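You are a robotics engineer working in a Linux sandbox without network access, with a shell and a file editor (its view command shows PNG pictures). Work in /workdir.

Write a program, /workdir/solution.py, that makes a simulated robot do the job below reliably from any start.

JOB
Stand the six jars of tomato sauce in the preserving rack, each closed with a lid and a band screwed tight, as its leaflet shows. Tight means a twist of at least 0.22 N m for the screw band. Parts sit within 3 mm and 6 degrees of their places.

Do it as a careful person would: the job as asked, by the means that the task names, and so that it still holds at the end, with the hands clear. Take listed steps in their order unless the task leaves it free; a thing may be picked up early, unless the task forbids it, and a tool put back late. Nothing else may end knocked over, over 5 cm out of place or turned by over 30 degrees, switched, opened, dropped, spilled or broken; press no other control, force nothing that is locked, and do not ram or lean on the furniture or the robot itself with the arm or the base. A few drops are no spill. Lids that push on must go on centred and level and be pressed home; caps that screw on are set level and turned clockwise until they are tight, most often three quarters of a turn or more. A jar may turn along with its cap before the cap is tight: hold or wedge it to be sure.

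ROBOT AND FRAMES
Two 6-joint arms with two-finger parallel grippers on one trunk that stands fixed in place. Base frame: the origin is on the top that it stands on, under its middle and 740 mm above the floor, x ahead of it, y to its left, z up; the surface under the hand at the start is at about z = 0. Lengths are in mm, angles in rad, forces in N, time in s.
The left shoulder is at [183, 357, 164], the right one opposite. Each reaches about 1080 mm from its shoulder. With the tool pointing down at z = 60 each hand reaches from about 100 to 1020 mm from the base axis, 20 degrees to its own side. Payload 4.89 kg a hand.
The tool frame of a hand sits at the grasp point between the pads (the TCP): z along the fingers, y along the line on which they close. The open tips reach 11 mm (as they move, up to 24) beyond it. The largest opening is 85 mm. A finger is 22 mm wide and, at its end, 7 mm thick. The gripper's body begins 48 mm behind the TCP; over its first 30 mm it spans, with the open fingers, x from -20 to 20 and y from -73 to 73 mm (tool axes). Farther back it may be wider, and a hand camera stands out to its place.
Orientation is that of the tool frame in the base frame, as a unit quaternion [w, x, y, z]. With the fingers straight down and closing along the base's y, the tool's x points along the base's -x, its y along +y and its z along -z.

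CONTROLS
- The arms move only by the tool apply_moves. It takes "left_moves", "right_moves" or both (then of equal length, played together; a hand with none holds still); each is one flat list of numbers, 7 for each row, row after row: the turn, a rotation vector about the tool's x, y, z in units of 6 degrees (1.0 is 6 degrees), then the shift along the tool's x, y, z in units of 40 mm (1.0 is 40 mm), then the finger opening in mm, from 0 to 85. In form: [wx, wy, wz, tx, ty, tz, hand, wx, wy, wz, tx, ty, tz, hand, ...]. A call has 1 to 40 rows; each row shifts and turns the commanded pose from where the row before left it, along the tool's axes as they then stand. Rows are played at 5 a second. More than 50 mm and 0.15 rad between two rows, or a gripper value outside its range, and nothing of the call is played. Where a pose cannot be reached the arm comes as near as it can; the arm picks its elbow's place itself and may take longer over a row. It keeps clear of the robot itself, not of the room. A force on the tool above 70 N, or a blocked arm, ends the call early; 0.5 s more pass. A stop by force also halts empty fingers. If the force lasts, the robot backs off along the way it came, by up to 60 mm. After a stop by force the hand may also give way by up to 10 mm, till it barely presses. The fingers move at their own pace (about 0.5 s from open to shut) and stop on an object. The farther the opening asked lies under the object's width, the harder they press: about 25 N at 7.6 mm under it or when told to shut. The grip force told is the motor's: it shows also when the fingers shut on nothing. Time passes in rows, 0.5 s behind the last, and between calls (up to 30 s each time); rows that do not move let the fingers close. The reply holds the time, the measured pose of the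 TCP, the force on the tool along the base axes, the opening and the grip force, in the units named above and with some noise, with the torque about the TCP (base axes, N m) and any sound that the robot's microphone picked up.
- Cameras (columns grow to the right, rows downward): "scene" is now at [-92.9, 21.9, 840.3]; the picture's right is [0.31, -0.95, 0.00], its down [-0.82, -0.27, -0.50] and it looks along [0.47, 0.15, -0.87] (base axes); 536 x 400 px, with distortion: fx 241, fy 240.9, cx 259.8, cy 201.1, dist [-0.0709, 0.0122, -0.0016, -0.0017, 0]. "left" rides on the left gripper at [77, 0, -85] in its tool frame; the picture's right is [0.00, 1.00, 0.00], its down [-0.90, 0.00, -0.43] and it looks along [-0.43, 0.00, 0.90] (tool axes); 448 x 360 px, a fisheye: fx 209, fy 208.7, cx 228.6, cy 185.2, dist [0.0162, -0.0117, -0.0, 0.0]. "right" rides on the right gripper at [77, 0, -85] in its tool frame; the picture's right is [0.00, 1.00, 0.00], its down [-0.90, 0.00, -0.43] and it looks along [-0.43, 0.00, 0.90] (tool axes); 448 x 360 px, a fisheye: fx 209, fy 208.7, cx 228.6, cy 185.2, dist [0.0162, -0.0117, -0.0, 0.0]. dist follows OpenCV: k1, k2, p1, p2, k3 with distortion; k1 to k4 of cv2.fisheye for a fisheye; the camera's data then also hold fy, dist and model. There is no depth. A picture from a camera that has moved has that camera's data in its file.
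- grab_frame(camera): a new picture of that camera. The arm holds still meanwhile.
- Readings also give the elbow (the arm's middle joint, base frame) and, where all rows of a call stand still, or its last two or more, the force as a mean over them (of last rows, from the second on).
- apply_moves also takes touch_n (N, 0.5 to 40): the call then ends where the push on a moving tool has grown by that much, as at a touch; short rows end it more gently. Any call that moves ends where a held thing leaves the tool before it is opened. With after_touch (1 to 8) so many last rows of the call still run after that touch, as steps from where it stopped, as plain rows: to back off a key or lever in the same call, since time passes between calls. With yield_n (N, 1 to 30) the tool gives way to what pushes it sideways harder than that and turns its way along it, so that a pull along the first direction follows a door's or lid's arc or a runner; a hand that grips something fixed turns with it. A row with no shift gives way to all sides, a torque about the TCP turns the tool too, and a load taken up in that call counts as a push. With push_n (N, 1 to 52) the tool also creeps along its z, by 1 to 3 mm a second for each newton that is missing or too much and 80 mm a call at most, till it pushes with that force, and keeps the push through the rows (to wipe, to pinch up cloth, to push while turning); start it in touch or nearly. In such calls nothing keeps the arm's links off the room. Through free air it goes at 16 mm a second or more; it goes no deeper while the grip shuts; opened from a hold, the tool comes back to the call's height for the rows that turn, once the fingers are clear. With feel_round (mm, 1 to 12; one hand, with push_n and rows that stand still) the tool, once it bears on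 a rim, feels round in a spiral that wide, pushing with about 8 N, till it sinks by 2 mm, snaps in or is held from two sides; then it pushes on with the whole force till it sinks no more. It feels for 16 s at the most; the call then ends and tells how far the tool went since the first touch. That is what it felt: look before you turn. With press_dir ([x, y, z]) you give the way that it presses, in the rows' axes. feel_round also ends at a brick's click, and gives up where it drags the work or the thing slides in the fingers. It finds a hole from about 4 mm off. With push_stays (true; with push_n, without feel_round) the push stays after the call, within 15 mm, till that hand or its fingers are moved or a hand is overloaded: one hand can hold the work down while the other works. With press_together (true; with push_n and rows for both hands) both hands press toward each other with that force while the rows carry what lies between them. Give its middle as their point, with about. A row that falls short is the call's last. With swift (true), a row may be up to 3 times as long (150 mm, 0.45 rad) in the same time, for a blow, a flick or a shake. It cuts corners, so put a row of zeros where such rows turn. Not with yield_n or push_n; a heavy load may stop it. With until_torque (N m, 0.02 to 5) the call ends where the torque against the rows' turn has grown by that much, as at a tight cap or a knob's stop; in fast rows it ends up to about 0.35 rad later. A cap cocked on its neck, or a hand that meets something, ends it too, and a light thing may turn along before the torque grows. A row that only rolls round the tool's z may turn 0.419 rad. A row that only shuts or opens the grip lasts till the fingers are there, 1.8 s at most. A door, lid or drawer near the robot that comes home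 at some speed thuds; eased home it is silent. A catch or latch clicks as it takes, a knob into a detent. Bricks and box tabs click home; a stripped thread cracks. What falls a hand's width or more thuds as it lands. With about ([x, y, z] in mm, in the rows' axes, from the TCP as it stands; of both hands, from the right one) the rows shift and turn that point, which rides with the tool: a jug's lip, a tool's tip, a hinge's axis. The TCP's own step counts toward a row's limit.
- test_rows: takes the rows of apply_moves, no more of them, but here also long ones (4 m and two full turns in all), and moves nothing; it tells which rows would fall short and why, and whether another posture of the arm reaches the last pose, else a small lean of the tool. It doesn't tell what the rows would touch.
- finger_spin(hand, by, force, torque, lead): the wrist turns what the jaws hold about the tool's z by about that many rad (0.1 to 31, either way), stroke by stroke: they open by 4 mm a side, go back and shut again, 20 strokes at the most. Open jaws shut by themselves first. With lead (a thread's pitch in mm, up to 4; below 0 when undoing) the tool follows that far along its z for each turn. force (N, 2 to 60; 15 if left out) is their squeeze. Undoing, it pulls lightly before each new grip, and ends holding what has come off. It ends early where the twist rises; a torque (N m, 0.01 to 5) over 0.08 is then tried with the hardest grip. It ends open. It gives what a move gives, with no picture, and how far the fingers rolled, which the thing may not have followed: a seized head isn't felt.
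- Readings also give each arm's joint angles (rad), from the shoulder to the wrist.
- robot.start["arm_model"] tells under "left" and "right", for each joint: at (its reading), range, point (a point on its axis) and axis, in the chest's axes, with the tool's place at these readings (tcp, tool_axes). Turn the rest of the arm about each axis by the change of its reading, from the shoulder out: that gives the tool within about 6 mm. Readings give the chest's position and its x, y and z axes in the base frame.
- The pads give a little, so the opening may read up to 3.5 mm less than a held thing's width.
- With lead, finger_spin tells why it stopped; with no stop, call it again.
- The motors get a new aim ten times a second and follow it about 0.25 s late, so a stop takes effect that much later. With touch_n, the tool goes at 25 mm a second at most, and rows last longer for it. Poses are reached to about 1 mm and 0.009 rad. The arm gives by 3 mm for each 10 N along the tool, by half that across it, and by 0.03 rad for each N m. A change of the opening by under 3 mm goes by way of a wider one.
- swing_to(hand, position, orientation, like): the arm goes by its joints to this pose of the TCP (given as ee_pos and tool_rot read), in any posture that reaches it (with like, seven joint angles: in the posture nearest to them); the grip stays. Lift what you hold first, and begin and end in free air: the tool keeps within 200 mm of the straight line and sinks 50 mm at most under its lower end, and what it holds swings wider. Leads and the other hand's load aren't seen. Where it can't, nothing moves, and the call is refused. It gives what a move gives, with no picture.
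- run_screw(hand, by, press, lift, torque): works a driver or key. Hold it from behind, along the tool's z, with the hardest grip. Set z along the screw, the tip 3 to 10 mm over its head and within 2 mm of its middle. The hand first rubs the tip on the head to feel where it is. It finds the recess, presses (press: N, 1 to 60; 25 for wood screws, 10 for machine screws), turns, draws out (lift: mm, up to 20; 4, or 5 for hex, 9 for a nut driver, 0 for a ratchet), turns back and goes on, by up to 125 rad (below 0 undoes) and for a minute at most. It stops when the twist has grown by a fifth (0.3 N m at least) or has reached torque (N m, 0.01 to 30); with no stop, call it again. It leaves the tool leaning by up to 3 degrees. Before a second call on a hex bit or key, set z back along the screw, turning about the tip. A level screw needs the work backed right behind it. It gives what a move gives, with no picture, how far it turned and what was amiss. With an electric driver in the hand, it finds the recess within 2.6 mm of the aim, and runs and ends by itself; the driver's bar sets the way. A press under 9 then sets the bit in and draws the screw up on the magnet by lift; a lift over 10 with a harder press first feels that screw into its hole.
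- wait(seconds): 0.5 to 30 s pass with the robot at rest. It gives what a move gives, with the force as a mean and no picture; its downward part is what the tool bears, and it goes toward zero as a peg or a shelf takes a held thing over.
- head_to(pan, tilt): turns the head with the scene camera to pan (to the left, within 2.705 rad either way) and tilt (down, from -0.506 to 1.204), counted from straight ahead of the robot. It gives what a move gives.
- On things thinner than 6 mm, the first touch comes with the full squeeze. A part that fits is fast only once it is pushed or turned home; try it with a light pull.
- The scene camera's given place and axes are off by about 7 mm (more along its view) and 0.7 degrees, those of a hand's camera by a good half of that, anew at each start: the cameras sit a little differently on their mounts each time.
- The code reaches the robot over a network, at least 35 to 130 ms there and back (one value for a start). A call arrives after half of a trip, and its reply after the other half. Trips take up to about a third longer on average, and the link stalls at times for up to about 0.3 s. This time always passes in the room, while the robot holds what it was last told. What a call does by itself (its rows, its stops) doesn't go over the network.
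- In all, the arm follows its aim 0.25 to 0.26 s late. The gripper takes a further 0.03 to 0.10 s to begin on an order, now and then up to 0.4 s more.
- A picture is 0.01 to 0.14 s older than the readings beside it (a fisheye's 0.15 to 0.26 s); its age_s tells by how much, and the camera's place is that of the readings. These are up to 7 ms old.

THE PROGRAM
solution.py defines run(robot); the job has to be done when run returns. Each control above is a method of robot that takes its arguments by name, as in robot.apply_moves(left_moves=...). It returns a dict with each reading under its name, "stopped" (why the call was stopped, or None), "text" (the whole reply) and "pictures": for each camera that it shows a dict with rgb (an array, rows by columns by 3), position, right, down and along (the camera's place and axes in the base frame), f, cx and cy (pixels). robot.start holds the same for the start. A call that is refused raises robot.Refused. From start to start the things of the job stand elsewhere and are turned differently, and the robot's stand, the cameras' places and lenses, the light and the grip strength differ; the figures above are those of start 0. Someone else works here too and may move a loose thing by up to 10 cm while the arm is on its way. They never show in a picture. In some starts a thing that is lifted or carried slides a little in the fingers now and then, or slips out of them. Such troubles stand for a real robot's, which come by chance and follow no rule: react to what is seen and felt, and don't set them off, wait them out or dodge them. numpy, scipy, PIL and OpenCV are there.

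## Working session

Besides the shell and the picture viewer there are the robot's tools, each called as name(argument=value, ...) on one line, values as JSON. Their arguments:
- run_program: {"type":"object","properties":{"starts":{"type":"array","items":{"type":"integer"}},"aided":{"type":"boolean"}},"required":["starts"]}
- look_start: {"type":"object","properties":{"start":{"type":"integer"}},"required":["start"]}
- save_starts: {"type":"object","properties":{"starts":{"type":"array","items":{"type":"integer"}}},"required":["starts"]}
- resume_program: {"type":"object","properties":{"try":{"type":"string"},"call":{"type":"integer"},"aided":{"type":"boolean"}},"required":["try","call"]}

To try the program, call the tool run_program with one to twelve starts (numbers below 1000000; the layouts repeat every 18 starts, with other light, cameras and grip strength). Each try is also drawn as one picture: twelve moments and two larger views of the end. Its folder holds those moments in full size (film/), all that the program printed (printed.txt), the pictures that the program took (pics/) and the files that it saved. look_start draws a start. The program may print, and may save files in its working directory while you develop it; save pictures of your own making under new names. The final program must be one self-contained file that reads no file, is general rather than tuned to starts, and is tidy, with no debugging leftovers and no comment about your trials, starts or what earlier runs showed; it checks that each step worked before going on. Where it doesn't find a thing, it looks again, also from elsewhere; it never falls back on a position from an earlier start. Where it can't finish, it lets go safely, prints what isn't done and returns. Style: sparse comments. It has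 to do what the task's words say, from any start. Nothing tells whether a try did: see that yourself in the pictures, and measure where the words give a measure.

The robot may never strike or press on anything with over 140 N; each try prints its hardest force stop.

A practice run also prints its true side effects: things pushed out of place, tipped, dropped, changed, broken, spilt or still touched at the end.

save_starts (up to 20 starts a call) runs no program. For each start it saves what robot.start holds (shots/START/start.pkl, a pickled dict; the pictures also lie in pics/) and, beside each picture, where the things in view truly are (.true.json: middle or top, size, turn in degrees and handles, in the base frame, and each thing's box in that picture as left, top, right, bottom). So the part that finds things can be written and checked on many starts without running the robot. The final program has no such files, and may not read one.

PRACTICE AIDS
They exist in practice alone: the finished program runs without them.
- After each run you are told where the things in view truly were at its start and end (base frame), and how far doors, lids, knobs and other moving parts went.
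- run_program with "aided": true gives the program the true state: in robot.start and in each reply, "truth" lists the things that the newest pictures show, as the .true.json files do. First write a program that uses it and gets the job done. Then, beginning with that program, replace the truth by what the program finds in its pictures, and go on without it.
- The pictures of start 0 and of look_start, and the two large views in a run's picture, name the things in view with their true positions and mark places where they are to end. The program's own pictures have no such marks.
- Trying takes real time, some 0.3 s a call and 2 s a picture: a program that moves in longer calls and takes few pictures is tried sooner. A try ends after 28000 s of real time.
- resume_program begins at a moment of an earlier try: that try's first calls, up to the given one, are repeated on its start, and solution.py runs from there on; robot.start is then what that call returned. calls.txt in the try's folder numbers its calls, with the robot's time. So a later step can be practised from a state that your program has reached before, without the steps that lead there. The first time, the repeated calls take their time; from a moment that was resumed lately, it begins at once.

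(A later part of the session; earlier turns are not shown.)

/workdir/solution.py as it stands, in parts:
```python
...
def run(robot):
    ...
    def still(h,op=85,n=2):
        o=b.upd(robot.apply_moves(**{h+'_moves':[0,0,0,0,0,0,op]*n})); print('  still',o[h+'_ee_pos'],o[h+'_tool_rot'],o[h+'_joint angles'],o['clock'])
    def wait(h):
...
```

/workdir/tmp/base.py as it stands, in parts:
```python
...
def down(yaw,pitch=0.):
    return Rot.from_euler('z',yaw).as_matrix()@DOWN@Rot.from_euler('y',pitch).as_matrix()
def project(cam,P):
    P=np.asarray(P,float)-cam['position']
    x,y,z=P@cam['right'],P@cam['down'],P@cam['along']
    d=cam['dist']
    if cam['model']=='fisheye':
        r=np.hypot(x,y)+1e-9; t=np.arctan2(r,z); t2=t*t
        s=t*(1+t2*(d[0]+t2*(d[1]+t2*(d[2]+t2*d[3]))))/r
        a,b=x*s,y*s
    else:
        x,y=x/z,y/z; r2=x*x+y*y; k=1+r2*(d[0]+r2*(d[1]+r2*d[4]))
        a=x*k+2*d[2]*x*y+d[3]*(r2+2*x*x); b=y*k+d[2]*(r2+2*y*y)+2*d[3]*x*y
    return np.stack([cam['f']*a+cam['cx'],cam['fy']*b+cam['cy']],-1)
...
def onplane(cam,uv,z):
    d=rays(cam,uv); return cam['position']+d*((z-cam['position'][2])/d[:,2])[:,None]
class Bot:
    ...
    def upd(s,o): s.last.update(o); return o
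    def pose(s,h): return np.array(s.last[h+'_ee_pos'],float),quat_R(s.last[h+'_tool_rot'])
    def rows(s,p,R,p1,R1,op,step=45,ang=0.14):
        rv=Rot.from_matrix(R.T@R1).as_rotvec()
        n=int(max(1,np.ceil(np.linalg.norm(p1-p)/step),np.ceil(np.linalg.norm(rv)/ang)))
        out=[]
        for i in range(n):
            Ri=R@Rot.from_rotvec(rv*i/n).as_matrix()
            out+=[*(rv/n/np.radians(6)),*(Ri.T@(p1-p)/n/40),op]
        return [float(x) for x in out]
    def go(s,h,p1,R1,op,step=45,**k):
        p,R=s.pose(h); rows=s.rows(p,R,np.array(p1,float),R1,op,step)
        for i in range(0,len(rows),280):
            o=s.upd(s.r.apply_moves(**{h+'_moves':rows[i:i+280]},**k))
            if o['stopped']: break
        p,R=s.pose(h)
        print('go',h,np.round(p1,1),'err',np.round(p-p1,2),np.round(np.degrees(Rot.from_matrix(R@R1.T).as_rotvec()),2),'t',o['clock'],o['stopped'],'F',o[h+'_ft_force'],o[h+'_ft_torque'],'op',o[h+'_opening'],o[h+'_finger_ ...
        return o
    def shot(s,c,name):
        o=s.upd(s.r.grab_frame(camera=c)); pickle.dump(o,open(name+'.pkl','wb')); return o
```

View /workdir/tmp/m1.png

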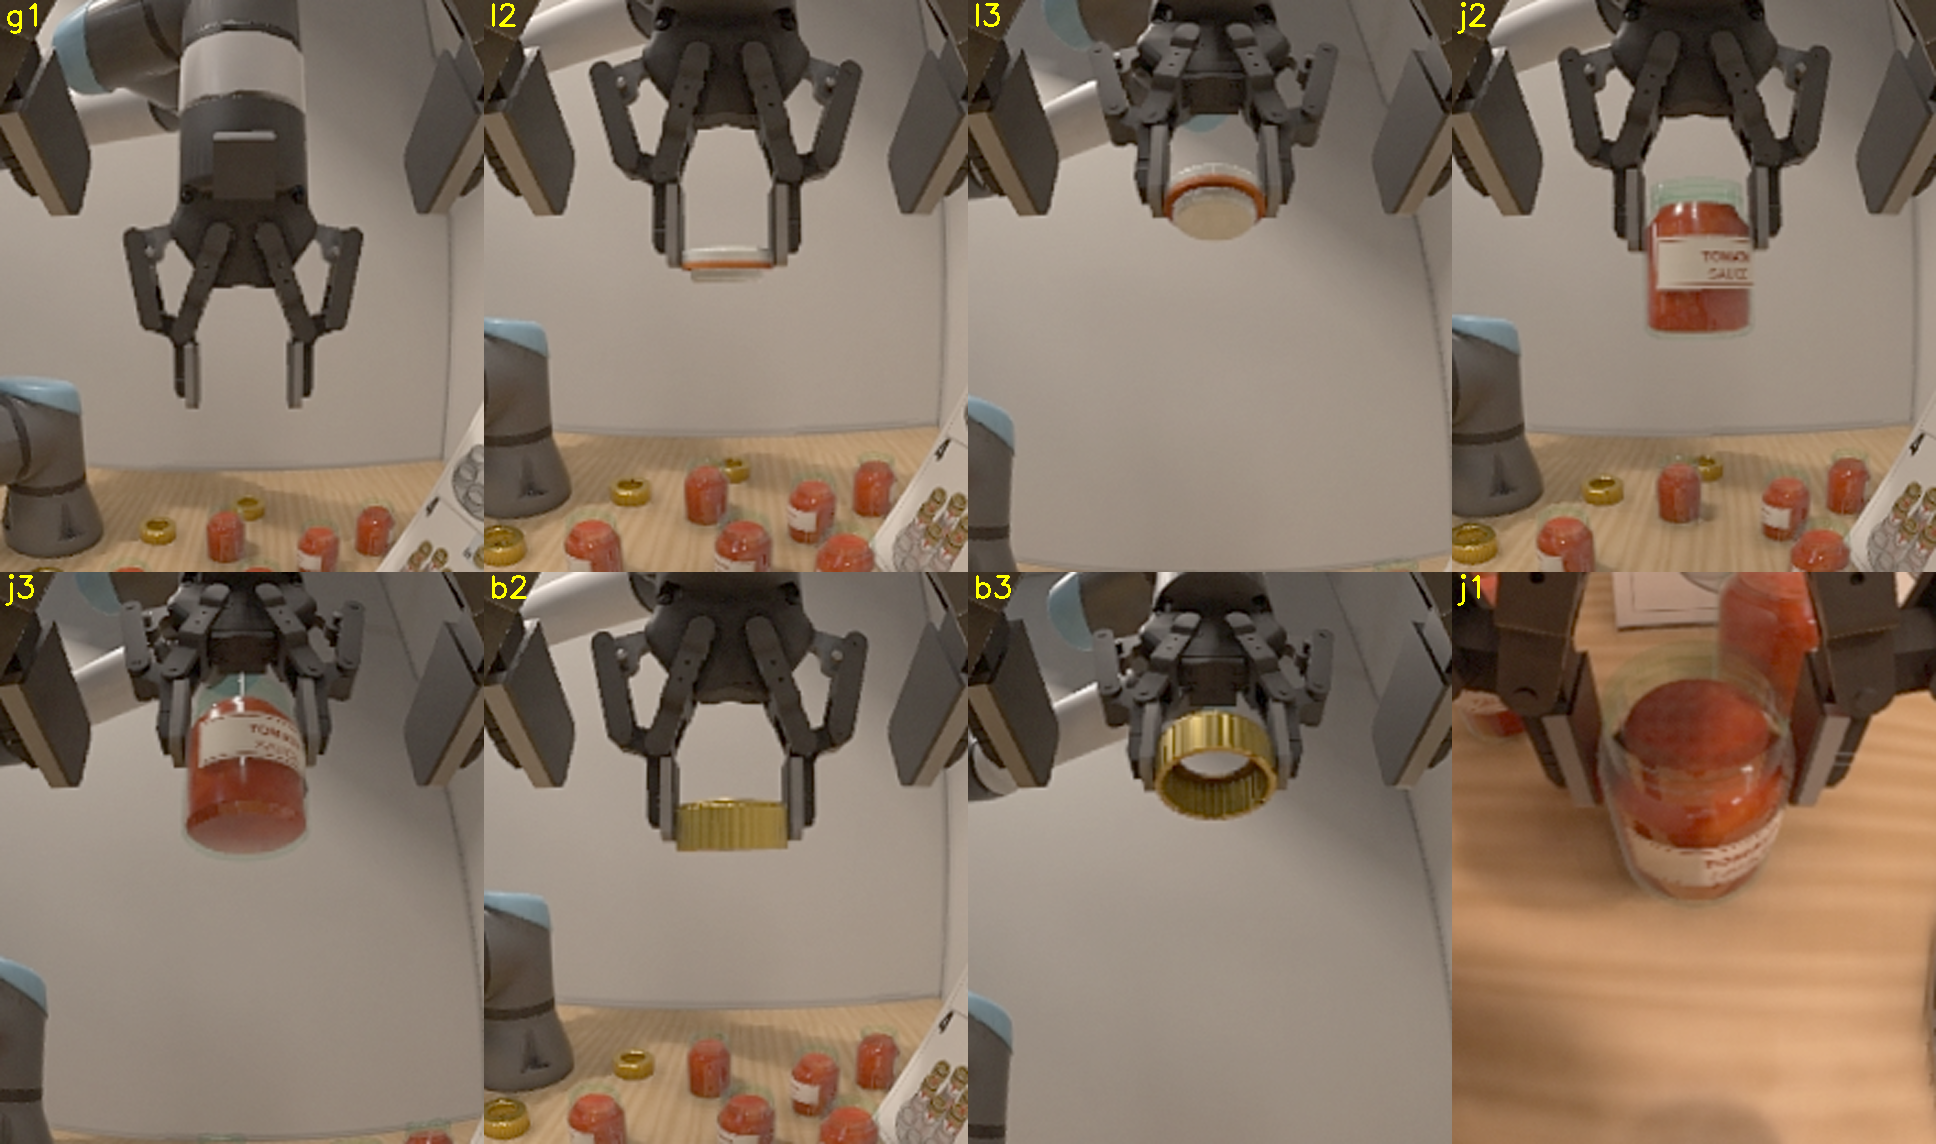

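```bash
cd /workdir; python3 - <<'E'
import sys; sys.path.insert(0,'tmp')
from base import *
ims=[]
for n in ['l2','j2','b2']:
    p=list(pickle.load(open(f'runs/003_start4/{n}.pkl','rb'))['pictures'].values())[0]
    s=4
    X,Z=np.meshgrid(np.arange(-80*s,80*s)/s+330,400-np.arange(170*s)/s)
    uv=project(p,np.stack([X,0*X+120,Z],-1)).astype(np.float32)
    im=cv2.remap((255*(p['rgb']/255.)**0.6).astype(np.uint8),uv[...,0],uv[...,1],cv2.INTER_CUBIC)
    for k in range(0,170,10):
        cv2.line(im,(0,k*s),(30,k*s),(0,0,255),1); cv2.putText(im,str(100-k),(32,k*s+4),0,0.4,(0,0,255),1)
        for j in range(0,160,10): cv2.circle(im,(j*s,k*s),1,(0,0,255),-1)
    ims.append(im); print(p['position'])
cv2.imwrite('tmp/m1.png',np.hstack(ims)[...,::-1])
E
```

```text
[ 330.7 -100.7  269.9]
[ 330.2 -100.1  261.7]
[ 329.5 -100.3  270.9]
```

View /workdir/tmp/m1.png

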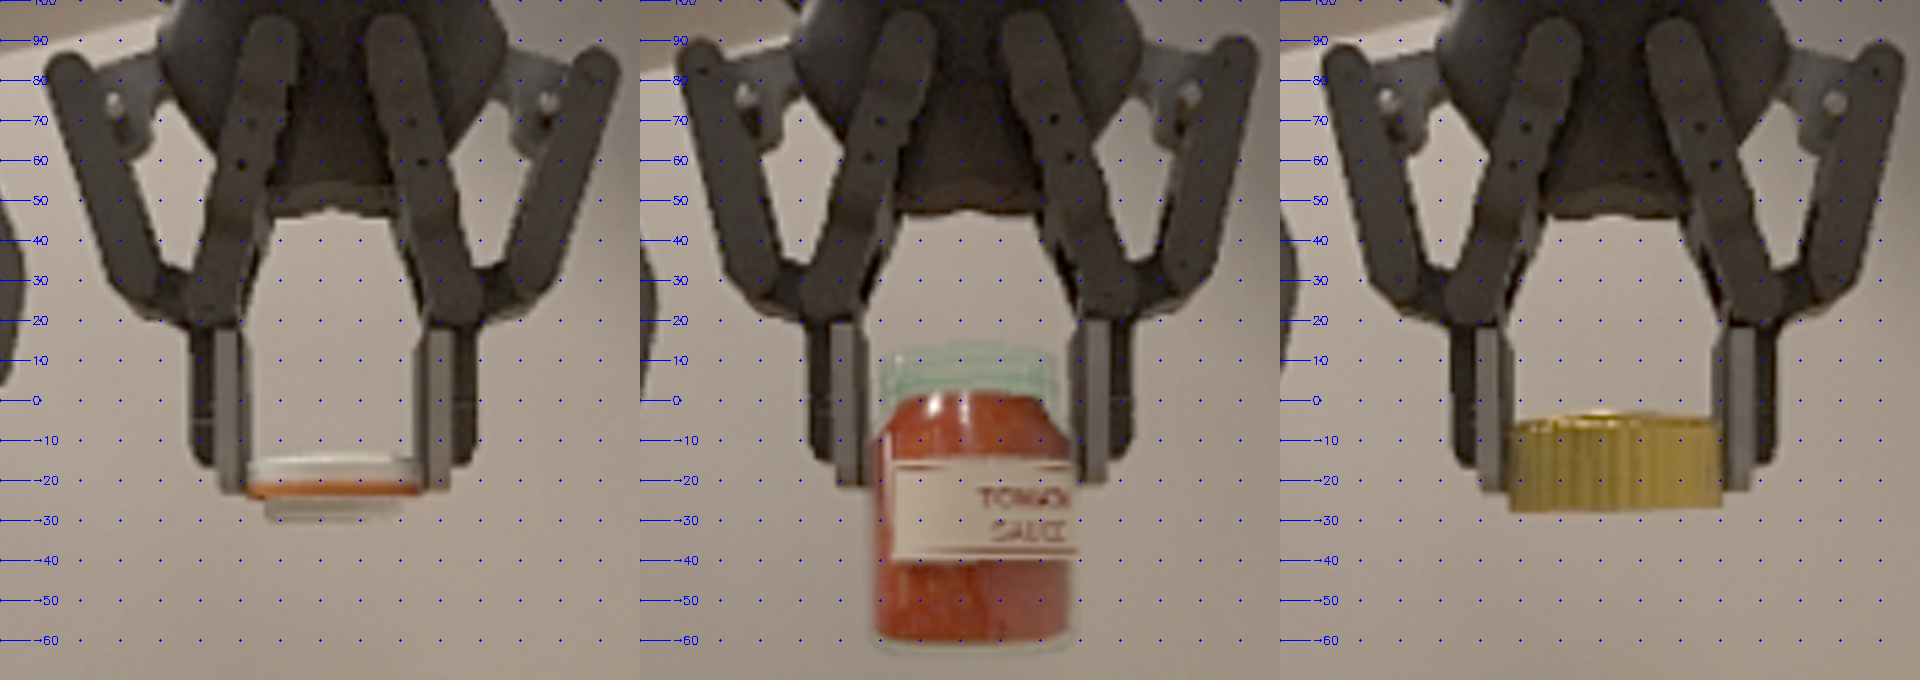

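```bash
cd /workdir; cat > tmp/cal0.py <<'E'
import sys; sys.path.insert(0,'tmp')
from base import *
from scipy.optimize import least_squares
def load(n,run='002_start4'):
    o=pickle.load(open(f'runs/{run}/{n}.pkl','rb')); return list(o['pictures'].values())[0],o['truth']
def corr(p,x):
    A=np.stack([p['right'],p['down'],p['along']],1); B=A@Rot.from_rotvec(x[3:6]).as_matrix()
    return dict(p,position=p['position']+A@x[:3],right=B[:,0],down=B[:,1],along=B[:,2])
def rect(p,c,z,half,s):
    X,Y=np.meshgrid(np.arange(-half*s,half*s+1)/s,np.arange(-half*s,half*s+1)/s)
    uv=project(p,np.stack([c[0]-Y,c[1]-X,0*X+z],-1)).astype(np.float32)
    return cv2.remap(p['rgb'],uv[...,0],uv[...,1],cv2.INTER_CUBIC)
obs=[]
for n in ['a1','a5','a5b','a6','a7','a8','a9']:
    p,T=load(n)
    for t in T:
        if t['name']!='jar lid': continue
        c=np.array(t['centre']); uv=project(p,c)
        if not(10<uv[0]<438 and 10<uv[1]<350) or np.hypot(uv[0]-228,uv[1]-185)>215: continue
        if np.hypot(*(c-p['position'])[:2])>1.0*p['position'][2]: continue
        r=rect(p,c,14.5,32,3).astype(float); m=(r[...,2]/(r[...,0]+1)>0.62)&(r[...,0]>80)
        m=cv2.morphologyEx(m.astype(np.uint8),cv2.MORPH_OPEN,np.ones((9,9)))
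        k,l,st,ce=cv2.connectedComponentsWithStats(m); i=l[96,96]
        if i==0: continue
        d=2*np.sqrt(st[i,4]/np.pi)/3
        w=np.array([c[0]-(ce[i,1]-96)/3,c[1]-(ce[i,0]-96)/3,14.5]); print(n,c,w-c,d)
        if 39<d<46: obs.append((p,project(p,w),c))
def res(x): return np.concatenate([onplane(corr(p,x),uv,14.5)[0,:2]-c[:2] for p,uv,c in obs]+[x[:3]/10,x[3:]*30])
r=least_squares(res,np.zeros(6)); print(r.x,np.round(r.fun,1)); x=r.x
ims=[]
for n in ['a6','a7','a8']:
    p,T=load(n); p=corr(p,x); c=T[0]['centre']; yaw=np.radians(T[0]['yaw']); s=3
    im=cv2.resize(p['rgb'],None,fx=s,fy=s,interpolation=cv2.INTER_CUBIC)
    def circ(cc,r,z,col):
        a=np.linspace(0,6.283,24); uv=(project(p,np.stack([cc[0]+r*np.cos(a),cc[1]+r*np.sin(a),0*a+z],-1))+.5)*s-.5
        for u in uv: cv2.circle(im,(int(u[0]*16),int(u[1]*16)),14,col,-1,cv2.LINE_AA,4)
    circ(c,101,3,(0,255,0)); circ(c,12,100,(0,255,0))
    for k in range(6):
        cc=c[:2]+68*np.array([np.cos(yaw+k*np.pi/3),np.sin(yaw+k*np.pi/3)])
        circ(cc,28,21,(0,0,255)); circ(cc,30.5,21,(255,0,0)); circ(cc,28,4,(0,255,255))
    ims.append(im[:640,400:1000] if n=='a6' else im[:640,260:900] if n=='a7' else im[:640,750:])
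cv2.imwrite('tmp/m1.png',np.hstack(ims)[...,::-1])
E
python3 tmp/cal0.py
```

```text
a1 [ 469. -209.    8.] [ 2.02369978 -2.06759986  6.5       ] 40.71209826481718
a1 [420. -91.   8.] [ 2.12327179 -0.99801308  6.5       ] 41.33798422873465
a5 [420. -91.   8.] [0.16092969 0.29626361 6.5       ] 41.98992530759192
a6 [233. -76.   8.] [-0.99426942 -1.94513449  6.5       ] 41.47123922450537
a6 [308. -74.   8.] [-1.4674613  -1.55363748  6.5       ] 41.48488220183784
a7 [233. -76.   8.] [-0.19552346 -1.46428176  6.5       ] 41.28490447147485
a7 [308. -74.   8.] [-0.81327252 -1.36222091  6.5       ] 40.92524753216336
a8 [233. -76.   8.] [-1.30859688 -4.61204467  6.5       ] 36.81622238770355
a9 [233. -76.   8.] [ 0.33082831 -1.3075949   6.5       ] 41.38928692199104
a9 [308. -74.   8.] [-2.67171868 -0.01887859  6.5       ] 37.66713774653643
[ 3.03746361e-01  4.71430770e+00 -2.56951997e+00  1.45056181e-02
  9.70737681e-03  4.37764759e-03] [ 0.7  0.3  0.5  0.6  0.2  0.7 -1.2 -1.3 -1.  -0.1  0.3 -0.6 -0.1  0.3
  0.5  0.2  0.   0.5 -0.3  0.4  0.3  0.1]
```

View /workdir/tmp/m1.png

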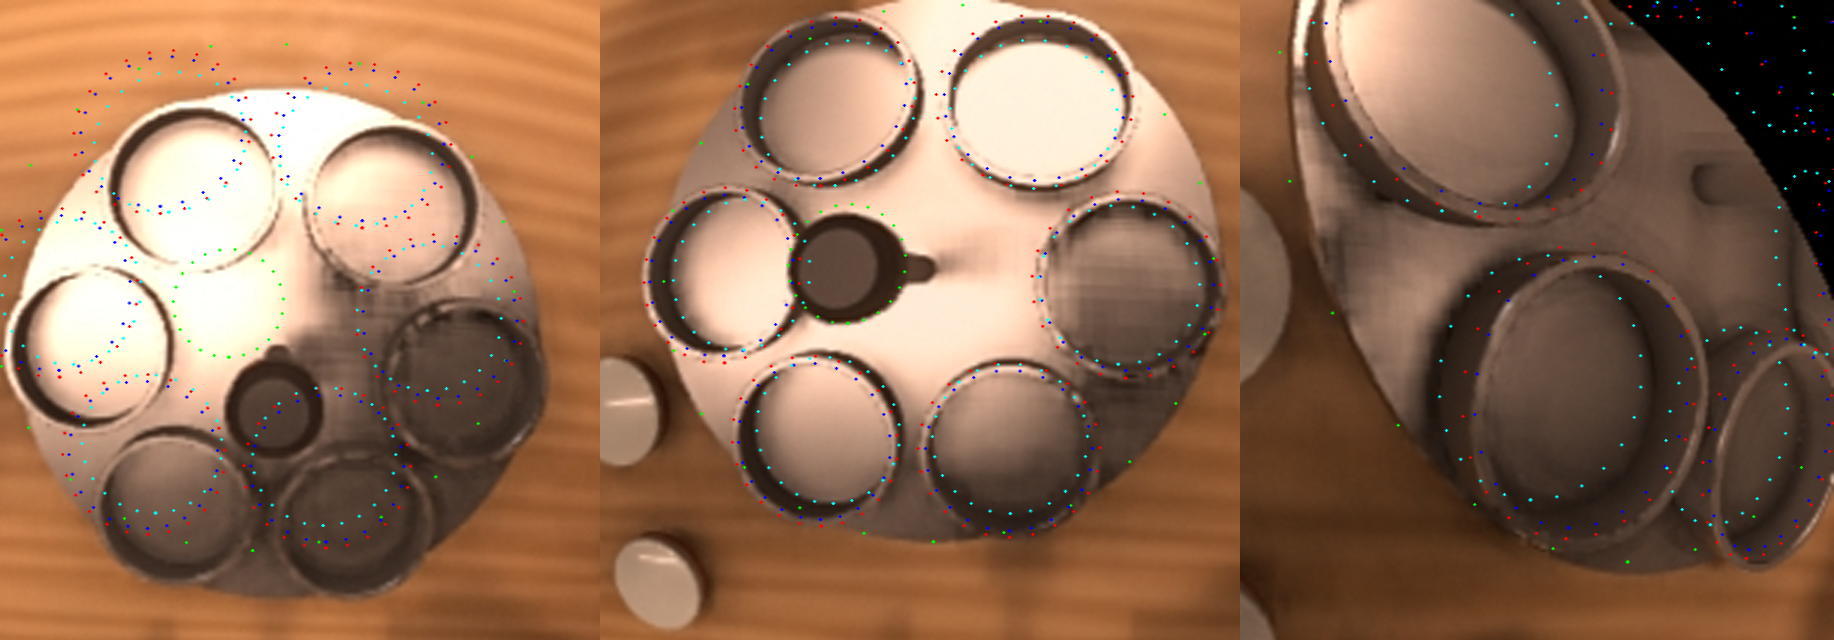

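```bash
cd /workdir; cat >> tmp/base.py <<'E'
class Bot2(Bot):
    def __init__(s,robot):
        super().__init__(robot); s.cmd={h:s.pose(h) for h in('left','right')}
    def rep(s,h,tag,o):
        p,R=s.pose(h); p1,R1=s.cmd[h]
        print(tag,h,np.round(p,1),'err',np.round(p-p1,1),np.round(np.degrees(Rot.from_matrix(R@R1.T).as_rotvec()),1),'t',o['clock'],o['stopped'],'F',o[h+'_ft_force'],o[h+'_ft_torque'],'op',o[h+'_opening'],o[h+'_finger_force'],{k:v for k,v in o.items() if k not in s.r.start and 'allow' not in k})
    def go(s,h,p1,R1,op,step=45,ang=0.14,**k):
        p,R=s.cmd[h]; p1=np.array(p1,float); rows=s.rows(p,R,p1,R1,op,step,ang)
        o=s.upd(s.r.apply_moves(**{h+'_moves':rows},**k))
        s.cmd[h]=(p1,R1); s.rep(h,'go',o)
        if o['stopped'] or 'push_n' in k or 'touch_n' in k and abs(s.pose(h)[0]-p1).max()>3: s.cmd[h]=s.pose(h)
        return o
    def truth(s,name,near):
        T=[t for t in s.last['truth'] if name in t['name']]
        return min(T,key=lambda t:np.hypot(*(np.array(t['centre'][:2])-near[:2])))
E
cat tmp/base.py > solution.py; cat >> solution.py <<'E'
def run(robot):
    b=Bot2(robot); h='left'
    def pick(name,near,z,w):
        c=b.truth(name,np.array(near))['centre']
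        b.go(h,[c[0],c[1],190],down(0),w+20)
        c=b.truth(name,np.array(near))['centre']
        b.go(h,[c[0],c[1],z],down(0),w+20); b.go(h,[c[0],c[1],z],down(0),w-17); b.go(h,[c[0],c[1],190],down(0),w-17)
    def slot(k):
        t=b.truth('rack',np.zeros(2)); a=np.radians(t['yaw']+60*k); print(t)
        return np.array(t['centre'][:2])+68*np.array([np.cos(a),np.sin(a)]),down((a+np.pi/2)%np.pi-np.pi/2)
    J={}
    for k,near in((5,[346,256]),(4,[216,250])):
        pick('sauce',near,62,52)
        c,R=slot(k); b.go(h,[*c,190],R,35); b.go(h,[*c,120],R,35); b.shot(h,f'jar{k}')
        c,R=slot(k); b.go(h,[*c,92],R,35)
        b.go(h,[*c,55],R,35,touch_n=5); p,_=b.pose(h)
        b.go(h,p,R,60); b.go(h,[*c,190],R,60); b.shot(h,f'jarin{k}'); J[k]=b.truth('sauce',c); print(J[k])
    for k,near in((5,[420,-91]),(4,[308,-74])):
        pick('lid',near,30,43)
        c,R=slot(k); c=b.truth('sauce',c)['centre'][:2]; b.go(h,[*c,190],R,26); b.go(h,[*c,125],R,26); b.shot(h,f'lid{k}')
        b.go(h,[*c,110],R,26)
        b.go(h,[*c,85],R,26,touch_n=4); p,_=b.pose(h); print(b.truth('lid',np.array(c)))
        for f in (8,20):
            b.go(h,b.cmd[h][0],R,26,push_n=f); print(b.truth('lid',np.array(c)))
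        p,_=b.pose(h); b.go(h,p+[0,0,2],R,56); b.go(h,[*c,190],R,56); b.shot(h,f'lidon{k}'); print(b.truth('lid',np.array(c)),b.truth('sauce',np.array(c)))
    pick('band',[340,510],33,52)
    c,R=slot(5); c=np.array(b.truth('sauce',c)['centre'][:2]); R=down(np.radians(150))
    b.go(h,[*c,190],R,35); b.go(h,[*c,135],R,35); b.shot(h,'band'); b.go(h,[*c,120],R,35)
    b.go(h,[*c,85],R,35,touch_n=4); print(b.truth('band',c),b.truth('sauce',c),b.last[h+'_joint angles'])
    for i in range(14):
        o=b.upd(robot.apply_moves(left_moves=[0,0,20/6,0,0,0,35]+[0,0,0,0,0,0,35]*2,push_n=6)); b.rep(h,'turn',o)
        print('    ',[(t['centre'],t['yaw'],t['tilt']) for t in(b.truth('band',c),b.truth('sauce',c),b.truth('rack',c))])
E
```

```text
(no output)
```

run_program(starts=[4], aided=true)

```text
start 4: the program ran to its end; ended at 84 s after 75 calls; force stops 0; side effects: cn band2 is still touched; picture: runs/004_start4/film.png
truly, at the start (base frame, mm): preserving rack middle [272.0, 79.0, 52.0], turned -95.0 degrees; sauce jar middle [216.0, 250.0, 35.0], turned -67.0 degrees; jar lid middle [469.0, -209.0, 8.0], turned -90.0 degrees; sauce jar middle [346.0, 256.0, 35.0], turned -59.0 degrees; jar lid middle [233.0, -76.0, 8.0], turned -55.0 degrees; sauce jar middle [428.0, 223.0, 35.0], turned 3.0 degrees; jar lid middle [308.0, -74.0, 8.0], turned 108.0 degrees; sauce jar middle [310.0, 386.0, 35.0], turned -173.0 degrees; jar lid middle [127.0, -200.0, 8.0], turned 149.0 degrees; sauce jar middle [504.0, 383.0, 35.0], turned 103.0 degrees; jar lid middle [296.0, -270.0, 8.0], turned 111.0 degrees; sauce jar middle [422.0, 338.0, 35.0], turned -77.0 degrees; jar lid middle [420.0, -91.0, 8.0], turned 154.0 degrees; screw band middle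 [213.0, 434.0, 11.0], turned 104.0 degrees; screw band middle [106.0, 278.0, 11.0], turned 102.0 degrees; screw band middle [340.0, 510.0, 11.0], turned -39.0 degrees
truly, at the end (base frame, mm): preserving rack middle [274.0, 81.0, 52.0], turned -96.0 degrees; sauce jar middle [231.0, 123.0, 41.0], turned -93.0 degrees; jar lid middle [469.0, -209.0, 8.0], turned -90.0 degrees; sauce jar middle [202.0, 59.0, 45.0], turned -7.0 degrees; jar lid middle [233.0, -76.0, 8.0], turned -55.0 degrees; sauce jar middle [428.0, 223.0, 35.0], turned 3.0 degrees; jar lid middle [265.0, 129.0, 53.0], turned 83.0 degrees; sauce jar middle [310.0, 386.0, 35.0], turned -173.0 degrees; jar lid middle [127.0, -200.0, 8.0], turned 149.0 degrees; sauce jar middle [504.0, 383.0, 35.0], turned 103.0 degrees; jar lid middle [296.0, -270.0, 8.0], turned 111.0 degrees; sauce jar middle [422.0, 338.0, 35.0], turned -77.0 degrees; jar lid middle [188.0, 67.0, 78.0], turned -149.0 degrees; screw band middle [213.0, 434.0, 11.0], turned 104.0 degrees; screw band middle [106.0, 278.0, 11.0], turned 102.0 degrees; screw band middle [225.0, 96.0, 89.0], turned 178.0 degrees
[-0.3, -0.1, 0.2] [0.02, 0.01, 0.04] op 50.8 33.7 {'left_mean force': [-0.13, 0.1, 0.27], 'right_mean force': [-0.03, -0.05, 0.17]}
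     [([226.0, 97.0, 97.0], -41.0, 16), ([213.0, 53.0, 39.0], -35.0, 0), ([274.0, 81.0, 52.0], -96.0, 0)]
turn left [225.3  97.3 107.7] err [-0.5 -0.2 -0.7] [  -1.5   -0.9 -160.4] t 77.0 None F [-0.6, 2.2, 4.2] [-0.07, 0.06, -0.05] op 50.8 33.7 {'left_mean force': [-0.06, 0.76, 3.16], 'right_mean force': [-0.14, 0.13, 0.07]}
     [([226.0, 97.0, 93.0], -62.0, 16), ([213.0, 53.0, 39.0], -35.0, 0), ([274.0, 81.0, 52.0], -96.0, 0)]
turn left [225.6  97.1 105.5] err [-0.2 -0.4 -2.9] [  1.9   1.3 179.7] t 78.1 None F [0.0, 1.8, 3.6] [-0.06, 0.07, -0.02] op 50.8 34.3 {'left_mean force': [0.27, 0.87, 3.56], 'right_mean force': [0.21, 0.25, -0.16]}
     [([226.0, 96.0, 91.0], -82.0, 17), ([211.0, 53.0, 39.0], -33.0, 0), ([274.0, 81.0, 52.0], -96.0, 0)]
turn left [225.5  98.1 104. ] err [-0.3  0.6 -4.4] [  2.1   1.3 159.9] t 79.3 None F [-0.3, 0.9, 3.2] [-0.05, 0.08, 0.01] op 50.8 33.8 {'left_mean force': [0.44, 0.46, 2.81], 'right_mean force': [0.02, -0.08, -0.14]}
     [([226.0, 97.0, 89.0], -101.0, 17), ([211.0, 54.0, 39.0], -25.0, 0), ([274.0, 81.0, 52.0], -96.0, 0)]
turn left [226.   97.3 104.5] err [ 0.2 -0.2 -3.9] [  1.5   0.7 140. ] t 80.4 None F [0.5, 0.9, 5.1] [-0.13, 0.05, 0.01] op 50.8 33.8 {'left_mean force': [1.83, 0.28, 6.13], 'right_mean force': [-0.02, -0.11, 0.17]}
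     [([226.0, 96.0, 90.0], -121.0, 17), ([210.0, 56.0, 41.0], -20.0, 5), ([274.0, 81.0, 52.0], -96.0, 0)]
turn left [226.4  97.6 104.3] err [ 0.6  0.1 -4.1] [  1.3   0.8 119.9] t 81.6 None F [0.6, 0.5, 6.1] [-0.11, 0.01, 0.01] op 50.8 34.4 {'left_mean force': [2.54, -0.19, 5.71], 'right_mean force': [0.04, -0.08, -0.04]}
     [([226.0, 96.0, 90.0], -141.0, 18), ([208.0, 57.0, 43.0], -16.0, 11), ([274.0, 81.0, 52.0], -96.0, 0)]
turn left [225.7  97.  104.4] err [-0.1 -0.5 -4. ] [ 1.4  0.5 99.8] t 82.7 None F [1.5, 1.3, 4.5] [-0.15, 0.08, 0.04] op 50.8 33.4 {'left_mean force': [1.55, -0.02, 5.87], 'right_mean force': [-0.03, 0.07, 0.06]}
     [([225.0, 96.0, 90.0], -162.0, 21), ([205.0, 58.0, 44.0], -12.0, 18), ([274.0, 81.0, 52.0], -96.0, 0)]
turn left [226.1  97.  103.7] err [ 0.3 -0.5 -4.7] [ 0.9  0.6 79.8] t 83.9 None F [-0.2, 0.2, 4.5] [-0.08, 0.07, 0.01] op 50.8 33.2 {'left_mean force': [0.57, 0.54, 4.8], 'right_mean force': [-0.38, -0.35, -0.35]}
     [([225.0, 96.0, 89.0], 178.0, 22), ([202.0, 59.0, 45.0], -7.0, 25), ([274.0, 81.0, 52.0], -96.0, 0)]
```

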